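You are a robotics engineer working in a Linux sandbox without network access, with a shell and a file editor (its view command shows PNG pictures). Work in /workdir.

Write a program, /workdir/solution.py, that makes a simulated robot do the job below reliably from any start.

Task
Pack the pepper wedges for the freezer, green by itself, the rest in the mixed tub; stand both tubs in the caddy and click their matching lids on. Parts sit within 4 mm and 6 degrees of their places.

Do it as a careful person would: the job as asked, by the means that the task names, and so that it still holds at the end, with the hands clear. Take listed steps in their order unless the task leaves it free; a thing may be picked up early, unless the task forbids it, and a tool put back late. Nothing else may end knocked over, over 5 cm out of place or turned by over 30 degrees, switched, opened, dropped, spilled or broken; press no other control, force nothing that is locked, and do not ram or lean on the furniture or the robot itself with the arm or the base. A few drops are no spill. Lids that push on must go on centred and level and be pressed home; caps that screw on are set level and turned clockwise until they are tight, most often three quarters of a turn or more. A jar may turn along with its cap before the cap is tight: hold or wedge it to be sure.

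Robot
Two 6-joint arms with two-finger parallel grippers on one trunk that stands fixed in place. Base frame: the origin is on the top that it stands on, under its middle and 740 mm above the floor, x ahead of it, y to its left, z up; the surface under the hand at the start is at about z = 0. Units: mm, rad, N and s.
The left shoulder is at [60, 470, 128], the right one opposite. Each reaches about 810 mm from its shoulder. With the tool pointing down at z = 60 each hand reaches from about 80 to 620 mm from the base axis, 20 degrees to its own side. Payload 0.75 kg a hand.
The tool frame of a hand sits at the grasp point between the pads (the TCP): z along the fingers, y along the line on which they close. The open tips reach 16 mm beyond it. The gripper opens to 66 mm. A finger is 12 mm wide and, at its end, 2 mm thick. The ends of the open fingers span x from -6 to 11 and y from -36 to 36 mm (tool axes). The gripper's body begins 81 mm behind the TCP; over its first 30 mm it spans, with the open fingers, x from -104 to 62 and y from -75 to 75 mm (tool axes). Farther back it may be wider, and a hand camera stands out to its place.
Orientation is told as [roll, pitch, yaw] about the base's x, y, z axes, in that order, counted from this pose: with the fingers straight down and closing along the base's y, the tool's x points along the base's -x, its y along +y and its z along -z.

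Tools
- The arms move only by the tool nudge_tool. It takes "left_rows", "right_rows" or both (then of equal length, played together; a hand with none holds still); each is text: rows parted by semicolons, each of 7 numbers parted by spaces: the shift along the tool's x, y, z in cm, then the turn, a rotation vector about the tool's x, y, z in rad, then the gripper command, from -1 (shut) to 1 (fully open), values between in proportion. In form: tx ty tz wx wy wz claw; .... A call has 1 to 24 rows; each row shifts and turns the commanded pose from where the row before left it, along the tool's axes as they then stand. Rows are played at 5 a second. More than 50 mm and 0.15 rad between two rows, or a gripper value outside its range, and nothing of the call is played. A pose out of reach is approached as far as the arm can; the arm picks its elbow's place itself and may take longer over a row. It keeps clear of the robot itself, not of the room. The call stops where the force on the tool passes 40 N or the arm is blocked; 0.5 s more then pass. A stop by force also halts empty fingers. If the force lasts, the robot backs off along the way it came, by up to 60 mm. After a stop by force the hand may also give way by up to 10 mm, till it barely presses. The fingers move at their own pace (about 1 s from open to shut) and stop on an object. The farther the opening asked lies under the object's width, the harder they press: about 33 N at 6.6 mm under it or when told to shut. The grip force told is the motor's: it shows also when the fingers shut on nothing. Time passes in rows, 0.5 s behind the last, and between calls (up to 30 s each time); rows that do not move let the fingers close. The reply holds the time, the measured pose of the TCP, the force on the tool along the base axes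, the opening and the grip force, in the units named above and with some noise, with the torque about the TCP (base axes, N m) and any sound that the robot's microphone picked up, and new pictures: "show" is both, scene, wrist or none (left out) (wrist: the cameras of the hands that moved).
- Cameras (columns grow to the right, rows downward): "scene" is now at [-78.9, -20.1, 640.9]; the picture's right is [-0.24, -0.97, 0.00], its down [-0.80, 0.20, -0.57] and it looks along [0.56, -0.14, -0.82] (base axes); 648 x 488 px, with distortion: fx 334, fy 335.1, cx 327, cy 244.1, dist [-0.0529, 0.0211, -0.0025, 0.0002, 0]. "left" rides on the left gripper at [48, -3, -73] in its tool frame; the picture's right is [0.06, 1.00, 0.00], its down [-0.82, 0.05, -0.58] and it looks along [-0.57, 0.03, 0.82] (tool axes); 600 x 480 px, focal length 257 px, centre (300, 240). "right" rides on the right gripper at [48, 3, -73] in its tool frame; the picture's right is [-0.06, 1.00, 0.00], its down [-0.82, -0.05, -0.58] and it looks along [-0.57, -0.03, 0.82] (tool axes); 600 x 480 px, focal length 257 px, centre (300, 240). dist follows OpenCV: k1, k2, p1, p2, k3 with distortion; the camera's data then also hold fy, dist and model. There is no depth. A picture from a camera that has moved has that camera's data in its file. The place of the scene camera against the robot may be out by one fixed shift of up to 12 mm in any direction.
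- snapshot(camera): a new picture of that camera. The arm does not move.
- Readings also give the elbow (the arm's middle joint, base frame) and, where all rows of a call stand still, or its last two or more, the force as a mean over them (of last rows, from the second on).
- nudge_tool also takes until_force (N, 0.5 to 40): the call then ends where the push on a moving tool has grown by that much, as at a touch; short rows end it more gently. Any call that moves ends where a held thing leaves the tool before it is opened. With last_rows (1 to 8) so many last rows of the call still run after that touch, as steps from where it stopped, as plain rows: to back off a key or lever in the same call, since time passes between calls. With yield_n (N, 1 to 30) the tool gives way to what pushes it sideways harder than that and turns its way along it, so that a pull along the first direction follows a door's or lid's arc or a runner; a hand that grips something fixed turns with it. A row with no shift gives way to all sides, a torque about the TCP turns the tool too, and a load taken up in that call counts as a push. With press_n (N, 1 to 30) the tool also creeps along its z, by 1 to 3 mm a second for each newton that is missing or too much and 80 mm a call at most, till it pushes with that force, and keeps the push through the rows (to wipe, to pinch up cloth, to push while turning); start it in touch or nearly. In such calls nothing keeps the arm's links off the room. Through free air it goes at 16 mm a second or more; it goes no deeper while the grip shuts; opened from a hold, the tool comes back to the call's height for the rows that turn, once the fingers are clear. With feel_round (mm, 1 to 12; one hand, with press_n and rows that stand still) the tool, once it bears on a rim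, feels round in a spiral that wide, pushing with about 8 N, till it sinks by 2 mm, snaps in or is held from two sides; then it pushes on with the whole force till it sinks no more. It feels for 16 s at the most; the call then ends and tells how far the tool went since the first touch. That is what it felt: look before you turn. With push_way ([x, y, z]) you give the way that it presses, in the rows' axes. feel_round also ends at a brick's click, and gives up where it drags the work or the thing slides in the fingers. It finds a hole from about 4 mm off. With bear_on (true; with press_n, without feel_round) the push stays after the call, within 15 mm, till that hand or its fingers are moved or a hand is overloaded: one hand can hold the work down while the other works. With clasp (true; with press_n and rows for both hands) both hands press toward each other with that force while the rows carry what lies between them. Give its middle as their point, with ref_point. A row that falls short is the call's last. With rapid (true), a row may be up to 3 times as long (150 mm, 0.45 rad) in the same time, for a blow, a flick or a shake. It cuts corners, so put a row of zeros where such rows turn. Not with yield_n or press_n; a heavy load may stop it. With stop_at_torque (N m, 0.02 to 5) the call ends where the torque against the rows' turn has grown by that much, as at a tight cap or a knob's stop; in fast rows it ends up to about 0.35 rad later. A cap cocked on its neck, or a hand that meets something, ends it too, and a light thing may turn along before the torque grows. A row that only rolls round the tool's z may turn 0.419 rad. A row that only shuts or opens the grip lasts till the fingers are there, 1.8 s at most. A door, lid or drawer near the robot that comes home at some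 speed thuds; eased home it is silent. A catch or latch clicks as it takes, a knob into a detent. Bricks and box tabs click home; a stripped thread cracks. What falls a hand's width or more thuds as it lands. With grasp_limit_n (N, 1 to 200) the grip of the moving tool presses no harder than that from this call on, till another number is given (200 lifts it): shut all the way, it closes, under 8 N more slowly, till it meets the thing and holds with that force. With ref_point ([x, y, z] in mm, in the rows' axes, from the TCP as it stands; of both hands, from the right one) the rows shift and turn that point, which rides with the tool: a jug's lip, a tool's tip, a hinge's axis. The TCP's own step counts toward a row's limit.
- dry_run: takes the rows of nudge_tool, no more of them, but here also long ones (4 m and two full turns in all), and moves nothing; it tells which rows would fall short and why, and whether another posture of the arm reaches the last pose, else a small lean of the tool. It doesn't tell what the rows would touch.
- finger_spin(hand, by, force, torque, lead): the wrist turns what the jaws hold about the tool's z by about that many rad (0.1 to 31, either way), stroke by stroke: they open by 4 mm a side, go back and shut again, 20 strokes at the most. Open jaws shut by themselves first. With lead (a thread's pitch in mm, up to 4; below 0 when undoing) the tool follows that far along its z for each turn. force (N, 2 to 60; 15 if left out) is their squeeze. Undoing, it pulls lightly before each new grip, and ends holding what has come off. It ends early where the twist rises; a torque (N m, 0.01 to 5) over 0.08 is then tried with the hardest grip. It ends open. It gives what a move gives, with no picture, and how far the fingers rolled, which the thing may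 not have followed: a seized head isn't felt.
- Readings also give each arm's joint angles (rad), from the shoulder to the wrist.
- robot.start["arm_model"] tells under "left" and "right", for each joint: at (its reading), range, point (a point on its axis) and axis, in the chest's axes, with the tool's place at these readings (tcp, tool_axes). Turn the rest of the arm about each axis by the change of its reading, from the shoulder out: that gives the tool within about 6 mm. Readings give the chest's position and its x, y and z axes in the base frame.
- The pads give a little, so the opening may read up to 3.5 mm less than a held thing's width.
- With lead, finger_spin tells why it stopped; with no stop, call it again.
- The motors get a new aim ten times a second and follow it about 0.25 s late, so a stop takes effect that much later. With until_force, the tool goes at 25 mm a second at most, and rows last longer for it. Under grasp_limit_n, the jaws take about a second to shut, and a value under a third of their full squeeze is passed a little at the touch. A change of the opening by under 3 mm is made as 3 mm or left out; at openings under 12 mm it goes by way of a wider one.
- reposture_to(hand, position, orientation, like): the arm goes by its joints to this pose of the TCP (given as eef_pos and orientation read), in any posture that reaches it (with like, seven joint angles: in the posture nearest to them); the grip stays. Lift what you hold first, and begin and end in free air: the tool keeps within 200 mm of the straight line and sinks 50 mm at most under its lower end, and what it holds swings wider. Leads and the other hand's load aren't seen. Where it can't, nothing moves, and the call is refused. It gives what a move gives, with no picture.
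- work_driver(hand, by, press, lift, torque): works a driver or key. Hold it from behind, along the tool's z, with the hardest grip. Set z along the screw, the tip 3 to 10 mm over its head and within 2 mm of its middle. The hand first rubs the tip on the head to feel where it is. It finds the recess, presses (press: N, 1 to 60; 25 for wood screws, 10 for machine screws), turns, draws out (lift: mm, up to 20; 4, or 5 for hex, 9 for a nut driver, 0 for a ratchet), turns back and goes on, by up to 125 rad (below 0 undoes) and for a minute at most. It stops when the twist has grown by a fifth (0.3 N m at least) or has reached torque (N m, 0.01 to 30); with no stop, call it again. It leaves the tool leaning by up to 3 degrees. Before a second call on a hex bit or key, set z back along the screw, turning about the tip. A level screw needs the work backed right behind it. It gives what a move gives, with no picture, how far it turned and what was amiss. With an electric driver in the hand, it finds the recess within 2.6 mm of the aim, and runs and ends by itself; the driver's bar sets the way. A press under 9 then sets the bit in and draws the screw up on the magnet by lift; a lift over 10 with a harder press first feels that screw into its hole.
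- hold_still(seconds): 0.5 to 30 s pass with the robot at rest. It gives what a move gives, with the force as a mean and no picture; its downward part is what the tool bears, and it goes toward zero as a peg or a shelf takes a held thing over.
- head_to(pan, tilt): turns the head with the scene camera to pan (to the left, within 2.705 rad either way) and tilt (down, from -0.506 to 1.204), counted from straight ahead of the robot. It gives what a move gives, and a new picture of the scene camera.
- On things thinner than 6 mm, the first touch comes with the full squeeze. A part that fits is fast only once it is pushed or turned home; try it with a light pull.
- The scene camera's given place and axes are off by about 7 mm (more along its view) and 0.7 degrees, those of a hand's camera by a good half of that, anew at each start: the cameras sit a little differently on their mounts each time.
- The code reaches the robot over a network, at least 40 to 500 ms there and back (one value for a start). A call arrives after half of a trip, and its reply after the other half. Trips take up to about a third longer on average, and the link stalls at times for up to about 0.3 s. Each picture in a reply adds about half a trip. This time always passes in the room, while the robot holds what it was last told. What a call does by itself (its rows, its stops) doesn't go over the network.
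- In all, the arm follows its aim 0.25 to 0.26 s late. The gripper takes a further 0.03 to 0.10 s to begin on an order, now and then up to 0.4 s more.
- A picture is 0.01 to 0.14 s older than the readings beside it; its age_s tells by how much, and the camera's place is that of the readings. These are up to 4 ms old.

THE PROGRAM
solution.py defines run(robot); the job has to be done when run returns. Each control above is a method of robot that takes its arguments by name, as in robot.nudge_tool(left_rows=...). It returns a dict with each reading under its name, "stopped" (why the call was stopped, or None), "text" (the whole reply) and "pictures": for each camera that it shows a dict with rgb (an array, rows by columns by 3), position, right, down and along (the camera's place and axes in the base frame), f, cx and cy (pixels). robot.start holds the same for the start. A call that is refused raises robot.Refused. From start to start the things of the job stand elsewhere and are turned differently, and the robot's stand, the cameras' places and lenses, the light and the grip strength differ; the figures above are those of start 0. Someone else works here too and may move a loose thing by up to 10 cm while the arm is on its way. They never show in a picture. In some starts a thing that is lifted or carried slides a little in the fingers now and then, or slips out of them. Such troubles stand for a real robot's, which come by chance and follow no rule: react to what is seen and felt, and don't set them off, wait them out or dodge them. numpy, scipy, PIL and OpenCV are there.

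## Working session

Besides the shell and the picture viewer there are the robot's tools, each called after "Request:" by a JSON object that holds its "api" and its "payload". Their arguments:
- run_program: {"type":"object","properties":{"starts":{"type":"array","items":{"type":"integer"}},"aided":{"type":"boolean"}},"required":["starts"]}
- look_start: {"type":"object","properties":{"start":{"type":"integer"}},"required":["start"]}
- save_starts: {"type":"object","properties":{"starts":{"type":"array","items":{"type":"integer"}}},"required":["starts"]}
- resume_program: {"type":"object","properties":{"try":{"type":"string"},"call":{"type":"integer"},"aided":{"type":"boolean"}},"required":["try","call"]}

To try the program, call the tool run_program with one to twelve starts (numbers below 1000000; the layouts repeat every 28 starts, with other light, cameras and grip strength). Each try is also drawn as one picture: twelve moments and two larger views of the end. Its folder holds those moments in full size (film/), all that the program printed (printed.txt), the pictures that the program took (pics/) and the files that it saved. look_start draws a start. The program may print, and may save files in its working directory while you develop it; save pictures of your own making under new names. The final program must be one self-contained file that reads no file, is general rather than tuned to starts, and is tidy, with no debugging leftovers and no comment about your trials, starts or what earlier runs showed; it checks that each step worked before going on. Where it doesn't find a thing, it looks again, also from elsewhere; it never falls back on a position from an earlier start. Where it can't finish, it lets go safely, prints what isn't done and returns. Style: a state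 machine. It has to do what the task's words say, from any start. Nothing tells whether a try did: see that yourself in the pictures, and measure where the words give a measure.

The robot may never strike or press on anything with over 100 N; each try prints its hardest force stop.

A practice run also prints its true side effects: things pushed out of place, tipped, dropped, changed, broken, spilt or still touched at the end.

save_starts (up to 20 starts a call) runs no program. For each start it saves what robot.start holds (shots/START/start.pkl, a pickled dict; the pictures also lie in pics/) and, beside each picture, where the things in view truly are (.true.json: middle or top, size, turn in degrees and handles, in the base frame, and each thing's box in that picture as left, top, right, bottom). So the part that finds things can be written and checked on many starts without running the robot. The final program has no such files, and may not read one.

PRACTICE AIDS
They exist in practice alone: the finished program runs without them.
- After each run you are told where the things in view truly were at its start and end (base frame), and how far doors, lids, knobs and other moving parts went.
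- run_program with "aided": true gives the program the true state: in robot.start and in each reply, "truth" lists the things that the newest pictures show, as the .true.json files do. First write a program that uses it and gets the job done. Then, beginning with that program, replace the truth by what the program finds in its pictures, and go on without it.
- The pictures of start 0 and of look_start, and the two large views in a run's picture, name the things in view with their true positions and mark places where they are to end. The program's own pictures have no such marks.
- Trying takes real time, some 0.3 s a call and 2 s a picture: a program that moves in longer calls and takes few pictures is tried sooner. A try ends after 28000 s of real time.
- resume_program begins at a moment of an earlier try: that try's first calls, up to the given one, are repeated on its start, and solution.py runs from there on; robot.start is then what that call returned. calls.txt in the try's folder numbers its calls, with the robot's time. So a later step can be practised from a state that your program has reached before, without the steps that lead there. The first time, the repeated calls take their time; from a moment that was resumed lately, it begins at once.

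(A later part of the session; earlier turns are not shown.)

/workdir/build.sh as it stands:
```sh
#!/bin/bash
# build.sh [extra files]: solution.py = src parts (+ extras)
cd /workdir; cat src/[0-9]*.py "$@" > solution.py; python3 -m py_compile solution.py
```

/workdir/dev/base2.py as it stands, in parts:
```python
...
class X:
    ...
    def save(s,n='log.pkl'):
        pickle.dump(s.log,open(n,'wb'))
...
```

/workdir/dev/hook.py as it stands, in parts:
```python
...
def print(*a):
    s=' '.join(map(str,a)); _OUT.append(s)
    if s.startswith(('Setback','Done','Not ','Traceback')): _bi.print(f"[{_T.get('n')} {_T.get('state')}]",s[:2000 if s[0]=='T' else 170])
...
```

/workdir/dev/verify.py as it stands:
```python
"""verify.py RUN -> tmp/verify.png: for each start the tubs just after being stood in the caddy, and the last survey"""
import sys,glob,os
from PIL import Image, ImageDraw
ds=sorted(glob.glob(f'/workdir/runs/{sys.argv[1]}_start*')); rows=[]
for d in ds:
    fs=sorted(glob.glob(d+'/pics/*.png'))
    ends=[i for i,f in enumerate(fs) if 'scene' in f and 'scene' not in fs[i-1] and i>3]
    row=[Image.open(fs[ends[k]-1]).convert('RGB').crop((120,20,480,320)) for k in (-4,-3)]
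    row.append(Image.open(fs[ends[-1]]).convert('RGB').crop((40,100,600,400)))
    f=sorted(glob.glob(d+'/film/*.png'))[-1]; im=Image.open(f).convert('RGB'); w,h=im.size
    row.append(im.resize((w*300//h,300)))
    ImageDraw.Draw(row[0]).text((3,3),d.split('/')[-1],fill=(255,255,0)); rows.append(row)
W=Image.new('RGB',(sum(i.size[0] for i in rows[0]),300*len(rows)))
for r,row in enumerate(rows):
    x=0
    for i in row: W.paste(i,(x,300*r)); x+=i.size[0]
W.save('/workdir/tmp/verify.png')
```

View /workdir/tmp/verify.png

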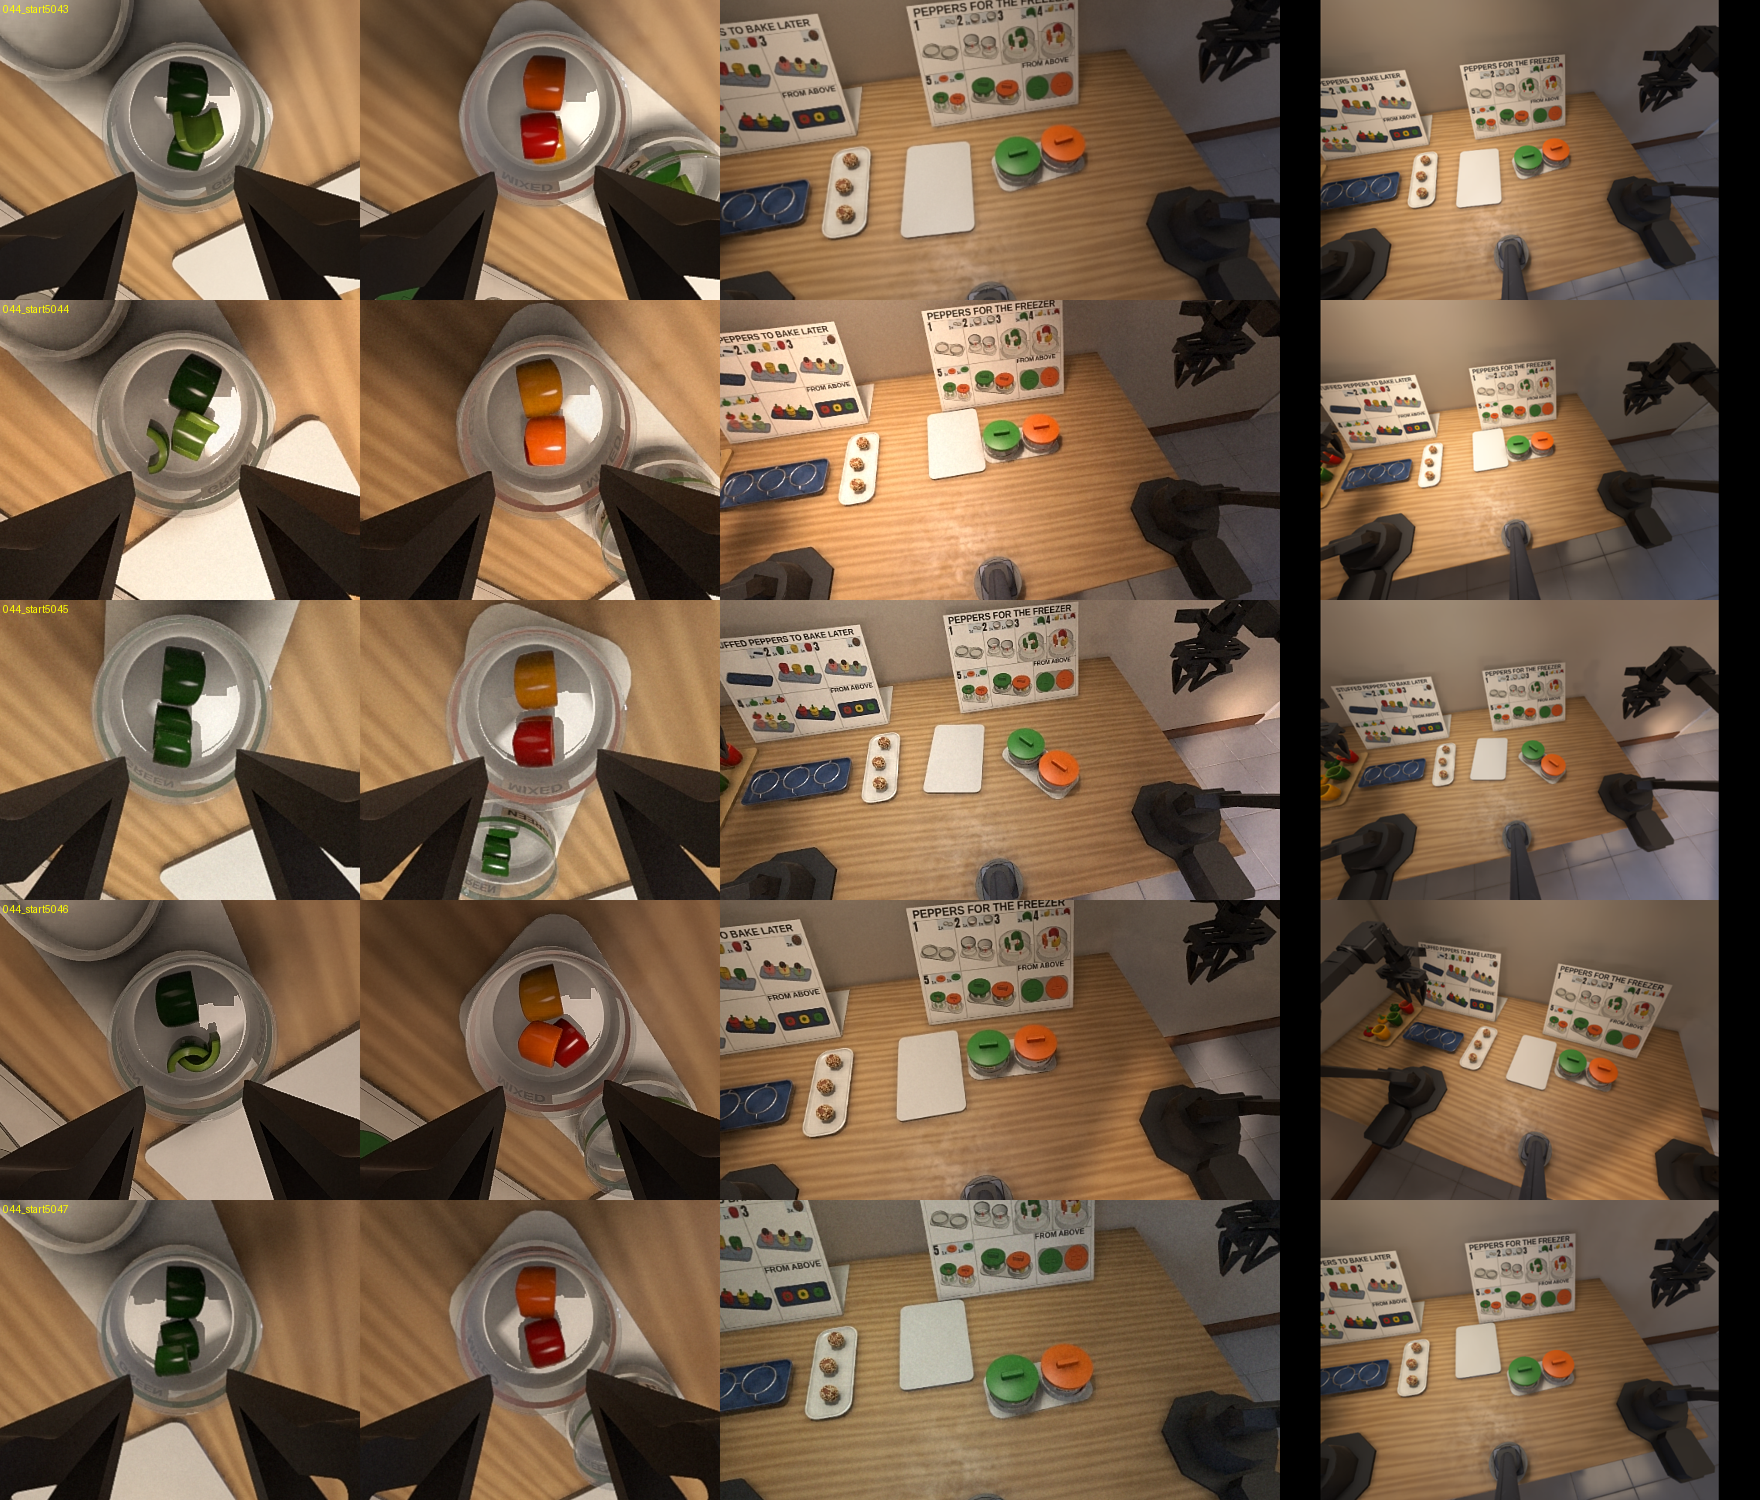

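View /workdir/tmp/slips.png

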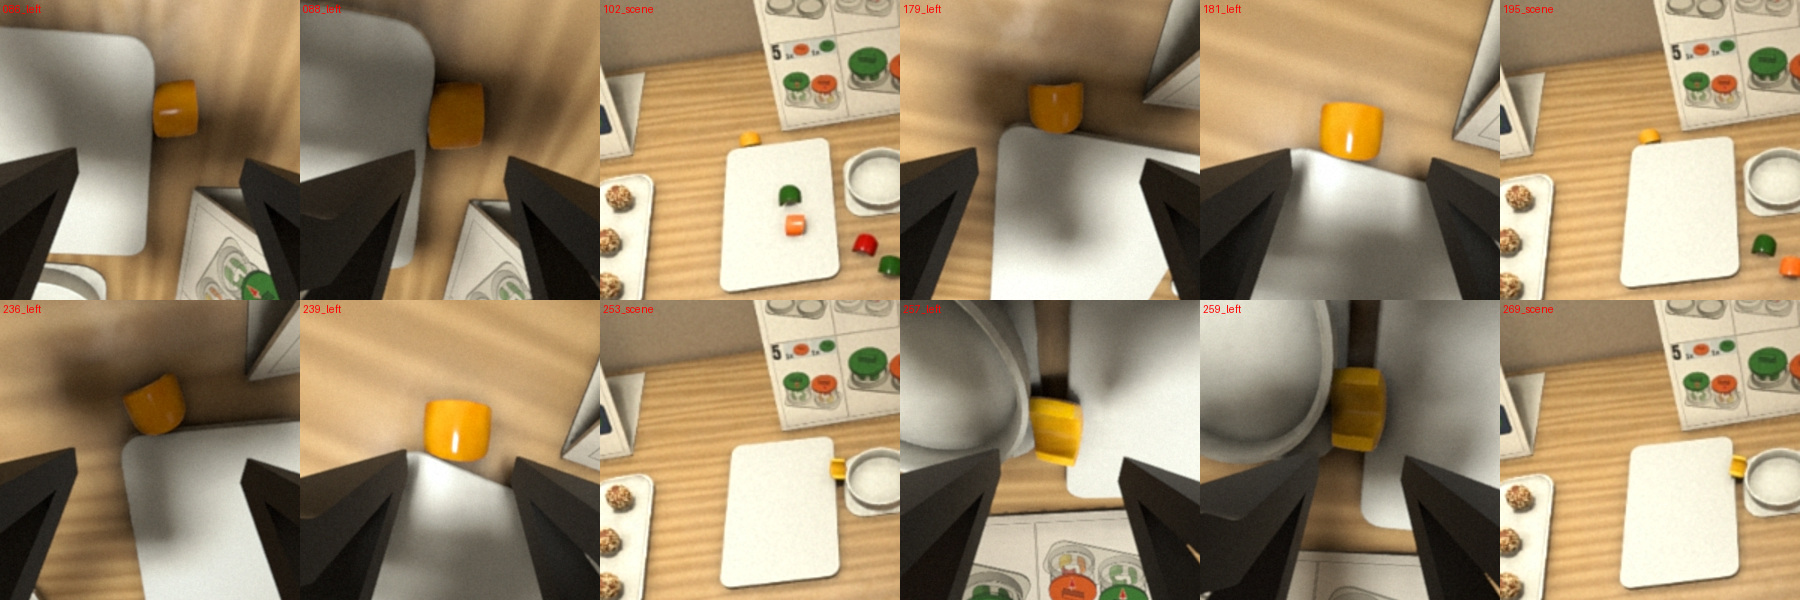

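View /workdir/runs/043_start5038/film.png

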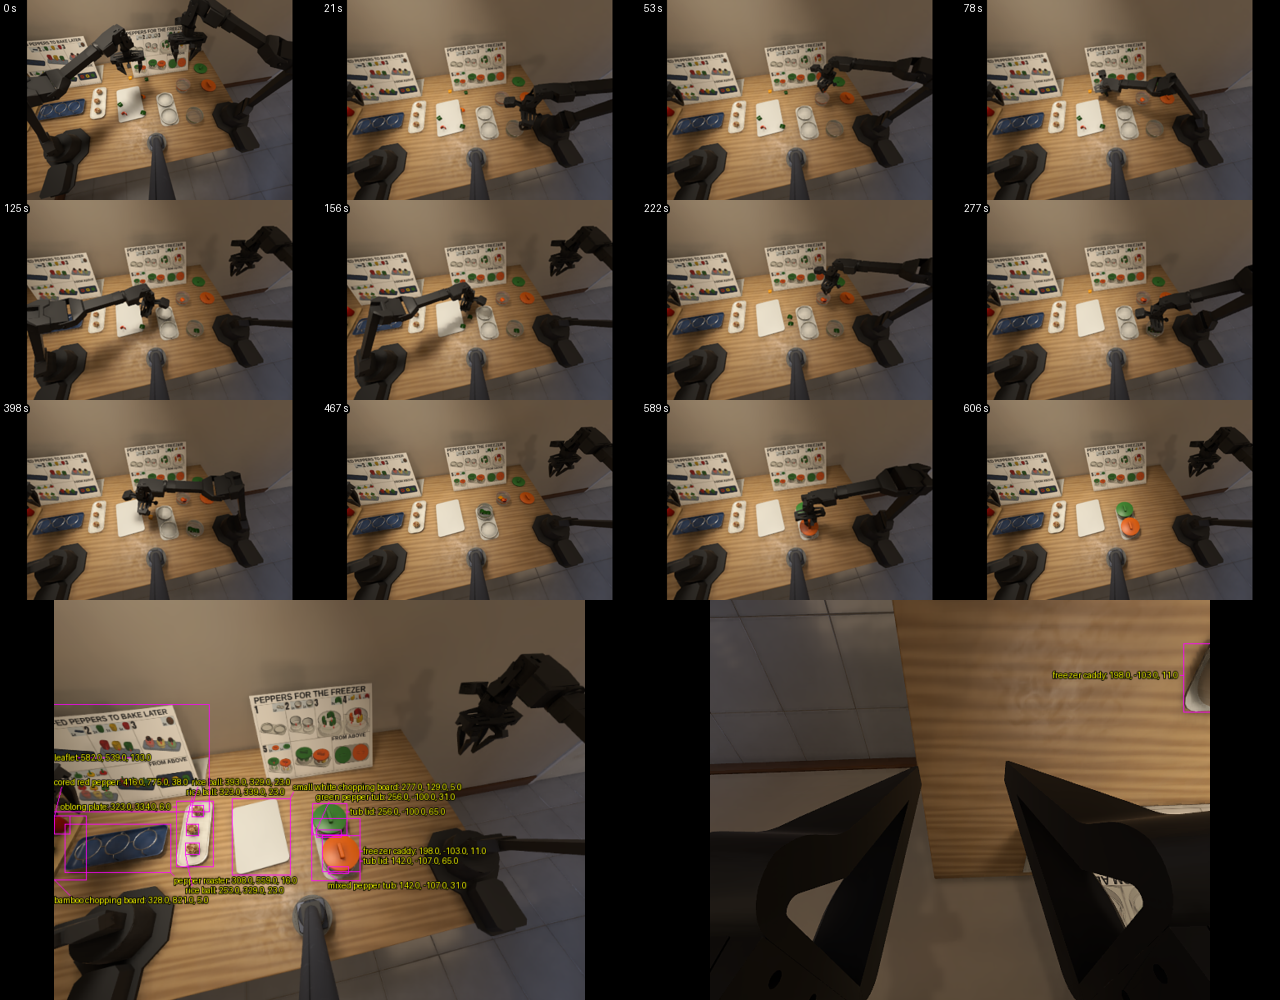

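```bash
cd /workdir && python3 - <<'E'
import numpy as np
# caddy (x,y,yaw), green tub, mixed tub, lids, from the tries' true end places
T={5038:((198,-103,-178),(256,-100),(142,-107),(256,-100,-178),(142,-107,-179)),
5039:((357,-193,173),(412,-201),(298,-188),(412,-201,171),(298,-188,-7)),
5040:((166,-116,-179),(223,-115),(109,-119),(223,-115,-179),(109,-119,1)),
5041:((355,-104,-93),(357,-48),(352,-162),(357,-48,86),(352,-162,86)),
5042:((262,-122,129),(227,-78),(300,-166),(227,-78,-51),(300,-166,128)),
5043:((308,-176,-83),(303,-119),(316,-234),(303,-119,96),(316,-234,-83)),
5044:((364,-134,-90),(363,-78),(364,-193),(363,-78,-91),(364,-193,-90)),
5045:((287,-168,36),(334,-136),(240,-203),(334,-136,-143),(240,-203,37)),
5046:((330,-118,87),(333,-61),(327,-177),(333,-61,86),(327,-177,-94)),
5047:((251,-152,-87),(250,-95),(255,-209),(250,-95,92),(255,-209,-87))}
for s,(c,g,m,lg,lm) in T.items():
    u=np.array([np.cos(np.radians(c[2])),np.sin(np.radians(c[2]))]); W=[np.array(c[:2])+k*57*u for k in(-1,1)]
    print(s,'tub off well',[round(min(np.linalg.norm(w-t) for w in W),1) for t in (g,m)],'lid off tub',[np.linalg.norm(np.subtract(l[:2],t)) for l,t in((lg,g),(lm,m))],'handle off axis',[(l[2]-c[2]+90)%180-90 for l in(lg,lm)])
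E
cmp solution.py tmp/solution_v9.py && echo same
```

```text
5038 tub off well [np.float64(1.4), np.float64(2.2)] lid off tub [np.float64(0.0), np.float64(0.0)] handle off axis [0, -1]
5039 tub off well [np.float64(1.9), np.float64(3.1)] lid off tub [np.float64(0.0), np.float64(0.0)] handle off axis [-2, 0]
5040 tub off well [np.float64(0.0), np.float64(2.0)] lid off tub [np.float64(0.0), np.float64(0.0)] handle off axis [0, 0]
5041 tub off well [np.float64(1.3), np.float64(1.1)] lid off tub [np.float64(0.0), np.float64(0.0)] handle off axis [-1, -1]
5042 tub off well [np.float64(0.9), np.float64(2.1)] lid off tub [np.float64(0.0), np.float64(0.0)] handle off axis [0, -1]
5043 tub off well [np.float64(2.0), np.float64(1.8)] lid off tub [np.float64(0.0), np.float64(0.0)] handle off axis [-1, 0]
5044 tub off well [np.float64(1.4), np.float64(2.0)] lid off tub [np.float64(0.0), np.float64(0.0)] handle off axis [-1, 0]
5045 tub off well [np.float64(1.7), np.float64(1.7)] lid off tub [np.float64(0.0), np.float64(0.0)] handle off axis [1, 1]
5046 tub off well [np.float64(0.1), np.float64(2.1)] lid off tub [np.float64(0.0), np.float64(0.0)] handle off axis [-1, -1]
5047 tub off well [np.float64(2.0), np.float64(1.0)] lid off tub [np.float64(0.0), np.float64(0.0)] handle off axis [-1, 0]
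same
```

Request:
{"api": "run_program", "payload": {"starts": [5048,5049,5050,5051,5052]}}

```text
start 5048: the program ran to its end; ended at 678 s after 317 calls; force stops 0; side effects: none; picture: runs/045_start5048/film.png
truly, at the start (base frame, mm): freezer caddy middle [309.0, -131.0, 11.0], turned 2.0 degrees; green pepper tub middle [192.0, -331.0, 27.0], turned -74.0 degrees; mixed pepper tub middle [365.0, -282.0, 27.0], turned -96.0 degrees; green pepper wedge middle [152.0, 48.0, 8.0], turned -30.0 degrees; green pepper wedge middle [340.0, 150.0, 23.0], turned 112.0 degrees; green pepper wedge middle [421.0, 110.0, 18.0], turned 11.0 degrees; red pepper wedge middle [182.0, 184.0, 8.0], turned -80.0 degrees; orange pepper wedge middle [352.0, 99.0, 18.0], turned -119.0 degrees; yellow pepper wedge middle [390.0, 186.0, 18.0], turned -142.0 degrees; tub lid middle [499.0, -425.0, 13.0], turned -82.0 degrees; tub lid middle [249.0, -476.0, 13.0], turned -84.0 degrees; small white chopping board middle [340.0, 110.0, 5.0], turned -88.0 degrees; leaflet middle [582.0, -121.0, 133.0], turned -90.0 degrees; rice ball middle [393.0, 329.0, 23.0], turned 50.0 degrees; rice ball middle [323.0, 339.0, 23.0], turned -20.0 degrees; rice ball middle [253.0, 329.0, 23.0], turned -90.0 degrees
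truly, at the end (base frame, mm): freezer caddy middle [309.0, -130.0, 11.0], turned 2.0 degrees; green pepper tub middle [365.0, -130.0, 31.0], turned -91.0 degrees; mixed pepper tub middle [252.0, -131.0, 31.0], turned -67.0 degrees; green pepper wedge middle [357.0, -117.0, 21.0], turned -113.0 degrees; green pepper wedge middle [350.0, -143.0, 16.0], turned -151.0 degrees; orange pepper wedge middle [241.0, -149.0, 16.0], turned -117.0 degrees; tub lid middle [365.0, -130.0, 65.0], turned 1.0 degrees; tub lid middle [252.0, -131.0, 65.0], turned 1.0 degrees; pepper roaster middle [308.0, 559.0, 16.0], turned -90.0 degrees; rice ball middle [323.0, 339.0, 23.0], turned -20.0 degrees; rice ball middle [253.0, 329.0, 23.0], turned -90.0 degrees; oblong plate middle [323.0, 334.0, 6.0], turned -90.0 degrees; rice ball middle [393.0, 329.0, 23.0], turned 50.0 degrees; leaflet middle [582.0, 539.0, 133.0], turned -90.0 degrees
Done: no wedge lies loose; both tubs are in the caddy and shut.

start 5049: the program ran to its end; ended at 581 s after 302 calls; force stops 0; side effects: none; picture: runs/045_start5049/film.png
truly, at the start (base frame, mm): freezer caddy middle [300.0, -166.0, 11.0], turned 45.0 degrees; green pepper tub middle [216.0, -367.0, 27.0], turned 173.0 degrees; mixed pepper tub middle [400.0, -352.0, 27.0], turned -89.0 degrees; green pepper wedge middle [325.0, 1.0, 18.0], turned 115.0 degrees; green pepper wedge middle [341.0, 181.0, 8.0], turned 26.0 degrees; green pepper wedge middle [426.0, 76.0, 18.0], turned 113.0 degrees; red pepper wedge middle [226.0, 97.0, 8.0], turned -169.0 degrees; orange pepper wedge middle [404.0, 13.0, 18.0], turned 40.0 degrees; yellow pepper wedge middle [442.0, 163.0, 8.0], turned -138.0 degrees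; tub lid middle [452.0, -476.0, 13.0], turned -5.0 degrees; tub lid middle [239.0, -500.0, 13.0], turned -87.0 degrees; small white chopping board middle [373.0, 54.0, 5.0], turned -90.0 degrees; rice ball middle [303.0, 279.0, 23.0], turned -90.0 degrees; rice ball middle [373.0, 289.0, 23.0], turned -20.0 degrees; rice ball middle [443.0, 279.0, 23.0], turned 50.0 degrees; oblong plate middle [373.0, 284.0, 6.0], turned -90.0 degrees
truly, at the end (base frame, mm): freezer caddy middle [301.0, -170.0, 11.0], turned 44.0 degrees; green pepper tub middle [343.0, -132.0, 31.0], turned -155.0 degrees; mixed pepper tub middle [259.0, -212.0, 31.0], turned -55.0 degrees; green pepper wedge middle [335.0, -152.0, 16.0], turned 68.0 degrees; green pepper wedge middle [347.0, -120.0, 16.0], turned 61.0 degrees; red pepper wedge middle [247.0, -230.0, 16.0], turned 52.0 degrees; orange pepper wedge middle [269.0, -201.0, 16.0], turned 56.0 degrees; yellow pepper wedge middle [267.0, -209.0, 24.0], turned 54.0 degrees; tub lid middle [343.0, -132.0, 65.0], turned 44.0 degrees; tub lid middle [259.0, -212.0, 65.0], turned 44.0 degrees; pepper roaster middle [358.0, 509.0, 16.0], turned -90.0 degrees; rice ball middle [303.0, 279.0, 23.0], turned -90.0 degrees; rice ball middle [373.0, 289.0, 23.0], turned -20.0 degrees; oblong plate middle [373.0, 284.0, 6.0], turned -90.0 degrees; rice ball middle [443.0, 279.0, 23.0], turned 50.0 degrees; leaflet middle [632.0, 489.0, 133.0], turned -90.0 degrees
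Done: no wedge lies loose; both tubs are in the caddy and shut.

start 5050: the program ran to its end; ended at 629 s after 315 calls; force stops 0; side effects: none; picture: runs/045_start5050/film.png
truly, at the start (base frame, mm): freezer caddy middle [321.0, -124.0, 11.0], turned -89.0 degrees; green pepper tub middle [143.0, -239.0, 27.0], turned 120.0 degrees; mixed pepper tub middle [367.0, -315.0, 27.0], turned -89.0 degrees; green pepper wedge middle [118.0, 119.0, 12.0], turned 19.0 degrees; green pepper wedge middle [291.0, 158.0, 18.0], turned -137.0 degrees; green pepper wedge middle [416.0, -2.0, 8.0], turned -91.0 degrees; red pepper wedge middle [139.0, 179.0, 13.0], turned 149.0 degrees; orange pepper wedge middle [203.0, 25.0, 12.0], turned 88.0 degrees; yellow pepper wedge middle [381.0, 132.0, 12.0], turned -45.0 degrees; tub lid middle [539.0, -438.0, 13.0], turned -46.0 degrees; tub lid middle [334.0, -459.0, 13.0], turned 171.0 degrees; small white chopping board middle [249.0, 98.0, 5.0], turned -95.0 degrees; leaflet middle [572.0, -114.0, 133.0], turned -89.0 degrees; rice ball middle [393.0, 329.0, 23.0], turned 50.0 degrees; rice ball middle [323.0, 339.0, 23.0], turned -20.0 degrees; rice ball middle [253.0, 329.0, 23.0], turned -90.0 degrees
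truly, at the end (base frame, mm): freezer caddy middle [321.0, -128.0, 11.0], turned -88.0 degrees; green pepper tub middle [318.0, -72.0, 31.0], turned 128.0 degrees; mixed pepper tub middle [323.0, -186.0, 31.0], turned -71.0 degrees; green pepper wedge middle [302.0, -76.0, 18.0], turned -142.0 degrees; green pepper wedge middle [330.0, -57.0, 16.0], turned -118.0 degrees; orange pepper wedge middle [308.0, -203.0, 16.0], turned 37.0 degrees; tub lid middle [318.0, -72.0, 65.0], turned 93.0 degrees; tub lid middle [323.0, -186.0, 65.0], turned -89.0 degrees; pepper roaster middle [308.0, 559.0, 16.0], turned -90.0 degrees; rice ball middle [323.0, 339.0, 23.0], turned -20.0 degrees; rice ball middle [253.0, 329.0, 23.0], turned -90.0 degrees; oblong plate middle [323.0, 334.0, 6.0], turned -90.0 degrees; rice ball middle [393.0, 329.0, 23.0], turned 50.0 degrees; leaflet middle [582.0, 539.0, 133.0], turned -90.0 degrees; bamboo chopping board middle [328.0, 821.0, 5.0], turned -90.0 degrees
Done: no wedge lies loose; both tubs are in the caddy and shut.

start 5051: the program ran to its end; ended at 617 s after 345 calls; force stops 0; side effects: none; picture: runs/045_start5051/film.png
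truly, at the start (base frame, mm): freezer caddy middle [259.0, -90.0, 11.0], turned 170.0 degrees; green pepper tub middle [233.0, -309.0, 27.0], turned 77.0 degrees; mixed pepper tub middle [381.0, -278.0, 27.0], turned -102.0 degrees; green pepper wedge middle [166.0, 89.0, 8.0], turned 115.0 degrees; green pepper wedge middle [309.0, 193.0, 12.0], turned 123.0 degrees; green pepper wedge middle [447.0, 61.0, 18.0], turned -58.0 degrees; red pepper wedge middle [253.0, 188.0, 13.0], turned -116.0 degrees; orange pepper wedge middle [340.0, 96.0, 18.0], turned 166.0 degrees; yellow pepper wedge middle [354.0, 207.0, 12.0], turned -117.0 degrees; tub lid middle [487.0, -418.0, 13.0], turned 71.0 degrees; tub lid middle [304.0, -449.0, 13.0], turned -93.0 degrees; small white chopping board middle [342.0, 111.0, 5.0], turned -87.0 degrees; leaflet middle [582.0, -113.0, 133.0], turned -90.0 degrees; rice ball middle [393.0, 329.0, 23.0], turned 50.0 degrees; rice ball middle [323.0, 339.0, 23.0], turned -20.0 degrees; rice ball middle [253.0, 329.0, 23.0], turned -90.0 degrees
truly, at the end (base frame, mm): freezer caddy middle [259.0, -89.0, 11.0], turned 169.0 degrees; green pepper tub middle [315.0, -101.0, 31.0], turned 109.0 degrees; mixed pepper tub middle [201.0, -79.0, 31.0], turned -87.0 degrees; green pepper wedge middle [318.0, -97.0, 23.0], turned -109.0 degrees; orange pepper wedge middle [200.0, -62.0, 16.0], turned 59.0 degrees; yellow pepper wedge middle [221.0, -82.0, 16.0], turned 45.0 degrees; tub lid middle [315.0, -101.0, 65.0], turned 169.0 degrees; tub lid middle [201.0, -79.0, 65.0], turned 169.0 degrees; pepper roaster middle [308.0, 559.0, 16.0], turned -90.0 degrees; rice ball middle [323.0, 339.0, 23.0], turned -20.0 degrees; rice ball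 middle [253.0, 329.0, 23.0], turned -90.0 degrees; oblong plate middle [323.0, 334.0, 6.0], turned -90.0 degrees; rice ball middle [393.0, 329.0, 23.0], turned 50.0 degrees; leaflet middle [582.0, 539.0, 133.0], turned -90.0 degrees
Setback: a wedge is not where it was
Setback: the left hand stopped in row 4 (left hand): the held thing left the tool; the commanded pose is now the measured one
Done: no wedge lies loose; both tubs are in the caddy and shut.

start 5052: the program ran to its end; ended at 1001 s after 476 calls; force stops 0; side effects: none; picture: runs/045_start5052/film.png
truly, at the start (base frame, mm): freezer caddy middle [345.0, -120.0, 11.0], turned -8.0 degrees; green pepper tub middle [201.0, -307.0, 27.0], turned 89.0 degrees; mixed pepper tub middle [415.0, -268.0, 27.0], turned 84.0 degrees; green pepper wedge middle [193.0, 28.0, 23.0], turned -67.0 degrees; green pepper wedge middle [357.0, 220.0, 8.0], turned 173.0 degrees; green pepper wedge middle [322.0, 70.0, 18.0], turned 4.0 degrees; red pepper wedge middle [171.0, 122.0, 18.0], turned 107.0 degrees; orange pepper wedge middle [238.0, 8.0, 18.0], turned -125.0 degrees; yellow pepper wedge middle [495.0, 124.0, 8.0], turned 170.0 degrees; tub lid middle [445.0, -426.0, 13.0], turned 178.0 degrees; tub lid middle [242.0, -454.0, 13.0], turned -146.0 degrees; small white chopping board middle [262.0, 76.0, 5.0], turned -82.0 degrees; leaflet middle [582.0, -121.0, 133.0], turned -90.0 degrees; rice ball middle [393.0, 329.0, 23.0], turned 50.0 degrees; rice ball middle [323.0, 339.0, 23.0], turned -20.0 degrees; rice ball middle [253.0, 329.0, 23.0], turned -90.0 degrees
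truly, at the end (base frame, mm): freezer caddy middle [345.0, -123.0, 11.0], turned -8.0 degrees; green pepper tub middle [402.0, -133.0, 31.0], turned 74.0 degrees; mixed pepper tub middle [287.0, -116.0, 31.0], turned 117.0 degrees; green pepper wedge middle [398.0, -112.0, 15.0], turned -57.0 degrees; green pepper wedge middle [385.0, -148.0, 16.0], turned 35.0 degrees; yellow pepper wedge middle [495.0, 124.0, 8.0], turned 170.0 degrees; tub lid middle [402.0, -133.0, 65.0], turned 171.0 degrees; tub lid middle [287.0, -116.0, 65.0], turned 169.0 degrees; pepper roaster middle [308.0, 559.0, 16.0], turned -90.0 degrees; rice ball middle [323.0, 339.0, 23.0], turned -20.0 degrees; rice ball middle [253.0, 329.0, 23.0], turned -90.0 degrees; oblong plate middle [323.0, 334.0, 6.0], turned -90.0 degrees; rice ball middle [393.0, 329.0, 23.0], turned 50.0 degrees; leaflet middle [582.0, 539.0, 133.0], turned -90.0 degrees; cored yellow pepper middle [240.0, 776.0, 38.0], turned -84.0 degrees; cored green pepper middle [328.0, 776.0, 38.0], turned -78.0 degrees
Setback: the grasp keeps shifting
Setback: the grasp keeps shifting
Setback: the right hand stopped in row 5 (right hand): the held thing left the tool; the commanded pose is now the measured one
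Setback: the grasp keeps shifting
Setback: the grasp keeps shifting
Setback: the grasp keeps shifting
Setback: the grasp keeps shifting
Setback: the grasp keeps shifting
Not done: 1 wedges lie loose
Not confirmed: only 2 wedges were seen going into the mixed tub.
```

```bash
cd /workdir && cat dev/only_hard.py && ls runs/045_start5052/pics | grep png | tr '\n' ' ' | sed 's/.png//g' | cut -c1-1800; python3 dev/verify.py 045
```

```text
# ===== dev: only the wedges at the board's edge, then stop =====
_choose=Job.choose
def _hard(self):
    tb=self.table
    def d(w):
        q=np.abs(tb.board.pose.inv().of(w.p)[:2])-vec(120,80); return norm(np.maximum(q,0))+min(q.max(),0)
    hard=[w for w in tb.wedges if (_LO<d(w)<30 or w.p[0]>480) and all(apart(w.p,s)>30 for s in self.handovers) and len(self.failed_at(w.p))<MOST_TRIES]
    if not hard: _bi.print('left over',[w.p for w in tb.wedges if len(self.failed_at(w.p))]); return None
    self.wedge=hard[0]; self.use(self.left if self.needs_relay(self.wedge.p) else self.right); return self.pick_wedge
Job.choose=_hard; Job.report=lambda self:None; _LO=8
000_left 000_right 000_scene 004_scene 006_left 010_right 013_right 015_right 018_scene 020_right 023_right 026_right 036_right 043_right 047_left 049_left 066_left 069_left 089_right 091_right 101_right 107_right 110_right 112_right 121_right 127_right 131_left 133_left 148_left 150_left 153_left 157_left 160_left 164_left 168_scene 170_right 172_right 180_right 185_right 189_left 192_left 205_left 208_left 211_left 214_left 218_left 221_left 225_scene 227_right 229_right 243_scene 245_right 247_right 256_right 261_right 265_left 267_left 271_left 274_left 277_left 280_left 286_scene 289_left 293_left 298_left 301_left 304_left 308_left 312_scene 315_left 317_left 320_left 323_left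 327_left 330_left 335_scene 338_left 342_left 347_left 350_left 353_left 356_left 360_scene 363_left 365_left 368_left 371_left 374_left 378_left 383_scene 385_left 387_left 389_left 392_right 394_right 396_right 398_right 401_left 403_left 405_left 409_right 411_right 413_right 415_right 417_right 419_right 421_right 428_right 436_right 438_scene 440_right 442_right 444_right 451_right 458_right 460_scene 462_right 464_right 466_right 468_right 476_right 491_right 493_scene 495_right 497_right 499_right 506_right 520_right 522_scene 523_scene 524_scene 
```

```bash
cd /workdir && python3 - <<'E'
from PIL import Image, ImageDraw
d='runs/045_start5052/pics/'
names='148_left 150_left 153_left 157_left 160_left 164_left 205_left 208_left 211_left 214_left 218_left 221_left 265_left 267_left 271_left 274_left 277_left 280_left'.split()
W=Image.new('RGB',(6*300,3*240))
for k,n in enumerate(names):
    im=Image.open(d+n+'.png').convert('RGB').resize((300,240))
    ImageDraw.Draw(im).text((3,3),n,fill=(255,0,0)); W.paste(im,(300*(k%6),240*(k//6)))
W.save('tmp/slips.png')
E
./build.sh dev/hook.py dev/only_hard.py
```

```text
(no output)
```

View /workdir/tmp/slips.png

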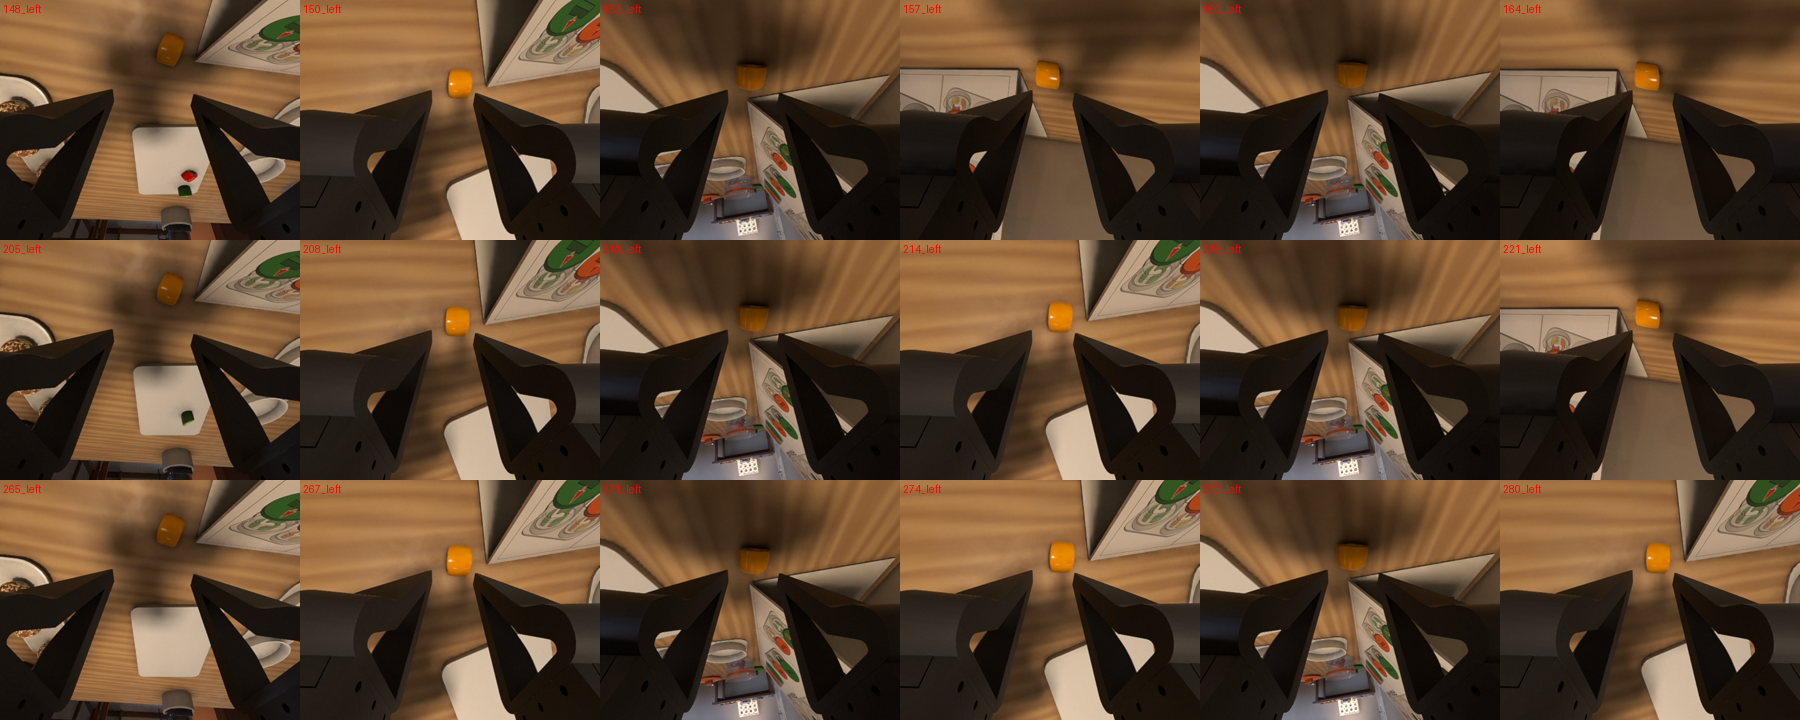

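Request:
{"api": "run_program", "payload": {"starts": [5052], "aided": true}}

```text
start 5052: the program ran to its end; ended at 413 s after 166 calls; force stops 0; side effects: none; picture: runs/046_start5052/film.png
truly, at the start (base frame, mm): freezer caddy middle [345.0, -120.0, 11.0], turned -8.0 degrees; green pepper tub middle [201.0, -307.0, 27.0], turned 89.0 degrees; mixed pepper tub middle [415.0, -268.0, 27.0], turned 84.0 degrees; green pepper wedge middle [193.0, 28.0, 23.0], turned -67.0 degrees; green pepper wedge middle [357.0, 220.0, 8.0], turned 173.0 degrees; green pepper wedge middle [322.0, 70.0, 18.0], turned 4.0 degrees; red pepper wedge middle [171.0, 122.0, 18.0], turned 107.0 degrees; orange pepper wedge middle [238.0, 8.0, 18.0], turned -125.0 degrees; yellow pepper wedge middle [495.0, 124.0, 8.0], turned 170.0 degrees; tub lid middle [445.0, -426.0, 13.0], turned 178.0 degrees; tub lid middle [242.0, -454.0, 13.0], turned -146.0 degrees; small white chopping board middle [262.0, 76.0, 5.0], turned -82.0 degrees; leaflet middle [582.0, -121.0, 133.0], turned -90.0 degrees; rice ball middle [393.0, 329.0, 23.0], turned 50.0 degrees; rice ball middle [323.0, 339.0, 23.0], turned -20.0 degrees; rice ball middle [253.0, 329.0, 23.0], turned -90.0 degrees
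truly, at the end (base frame, mm): freezer caddy middle [345.0, -120.0, 11.0], turned -8.0 degrees; green pepper tub middle [201.0, -307.0, 27.0], turned 89.0 degrees; mixed pepper tub middle [415.0, -268.0, 27.0], turned 84.0 degrees; green pepper wedge middle [193.0, 28.0, 23.0], turned -67.0 degrees; green pepper wedge middle [357.0, 220.0, 8.0], turned 173.0 degrees; red pepper wedge middle [171.0, 122.0, 18.0], turned 107.0 degrees; orange pepper wedge middle [238.0, 8.0, 18.0], turned -125.0 degrees; yellow pepper wedge middle [290.0, 33.0, 18.0], turned -22.0 degrees; tub lid middle [445.0, -426.0, 13.0], turned 178.0 degrees; tub lid middle [242.0, -454.0, 13.0], turned -146.0 degrees; small white chopping board middle [262.0, 76.0, 5.0], turned -82.0 degrees; rice ball middle [253.0, 329.0, 23.0], turned -90.0 degrees; oblong plate middle [323.0, 334.0, 6.0], turned -90.0 degrees; rice ball middle [323.0, 339.0, 23.0], turned -20.0 degrees; rice ball middle [393.0, 329.0, 23.0], turned 50.0 degrees; leaflet middle [582.0, -121.0, 133.0], turned -90.0 degrees
yaw errors L -1.2 R 0.8
[31 pick_wedge] Setback: the grasp keeps shifting
[53 pick_wedge] Setback: the grasp keeps shifting
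[74 pick_wedge] Setback: the grasp keeps shifting
[95 pick_wedge] Setback: the grasp keeps shifting
[120 pick_wedge] Setback: the grasp keeps shifting
[141 pick_wedge] Setback: the grasp keeps shifting
left over []
calls 166 t 413.0 cpu 37 MB 161
```

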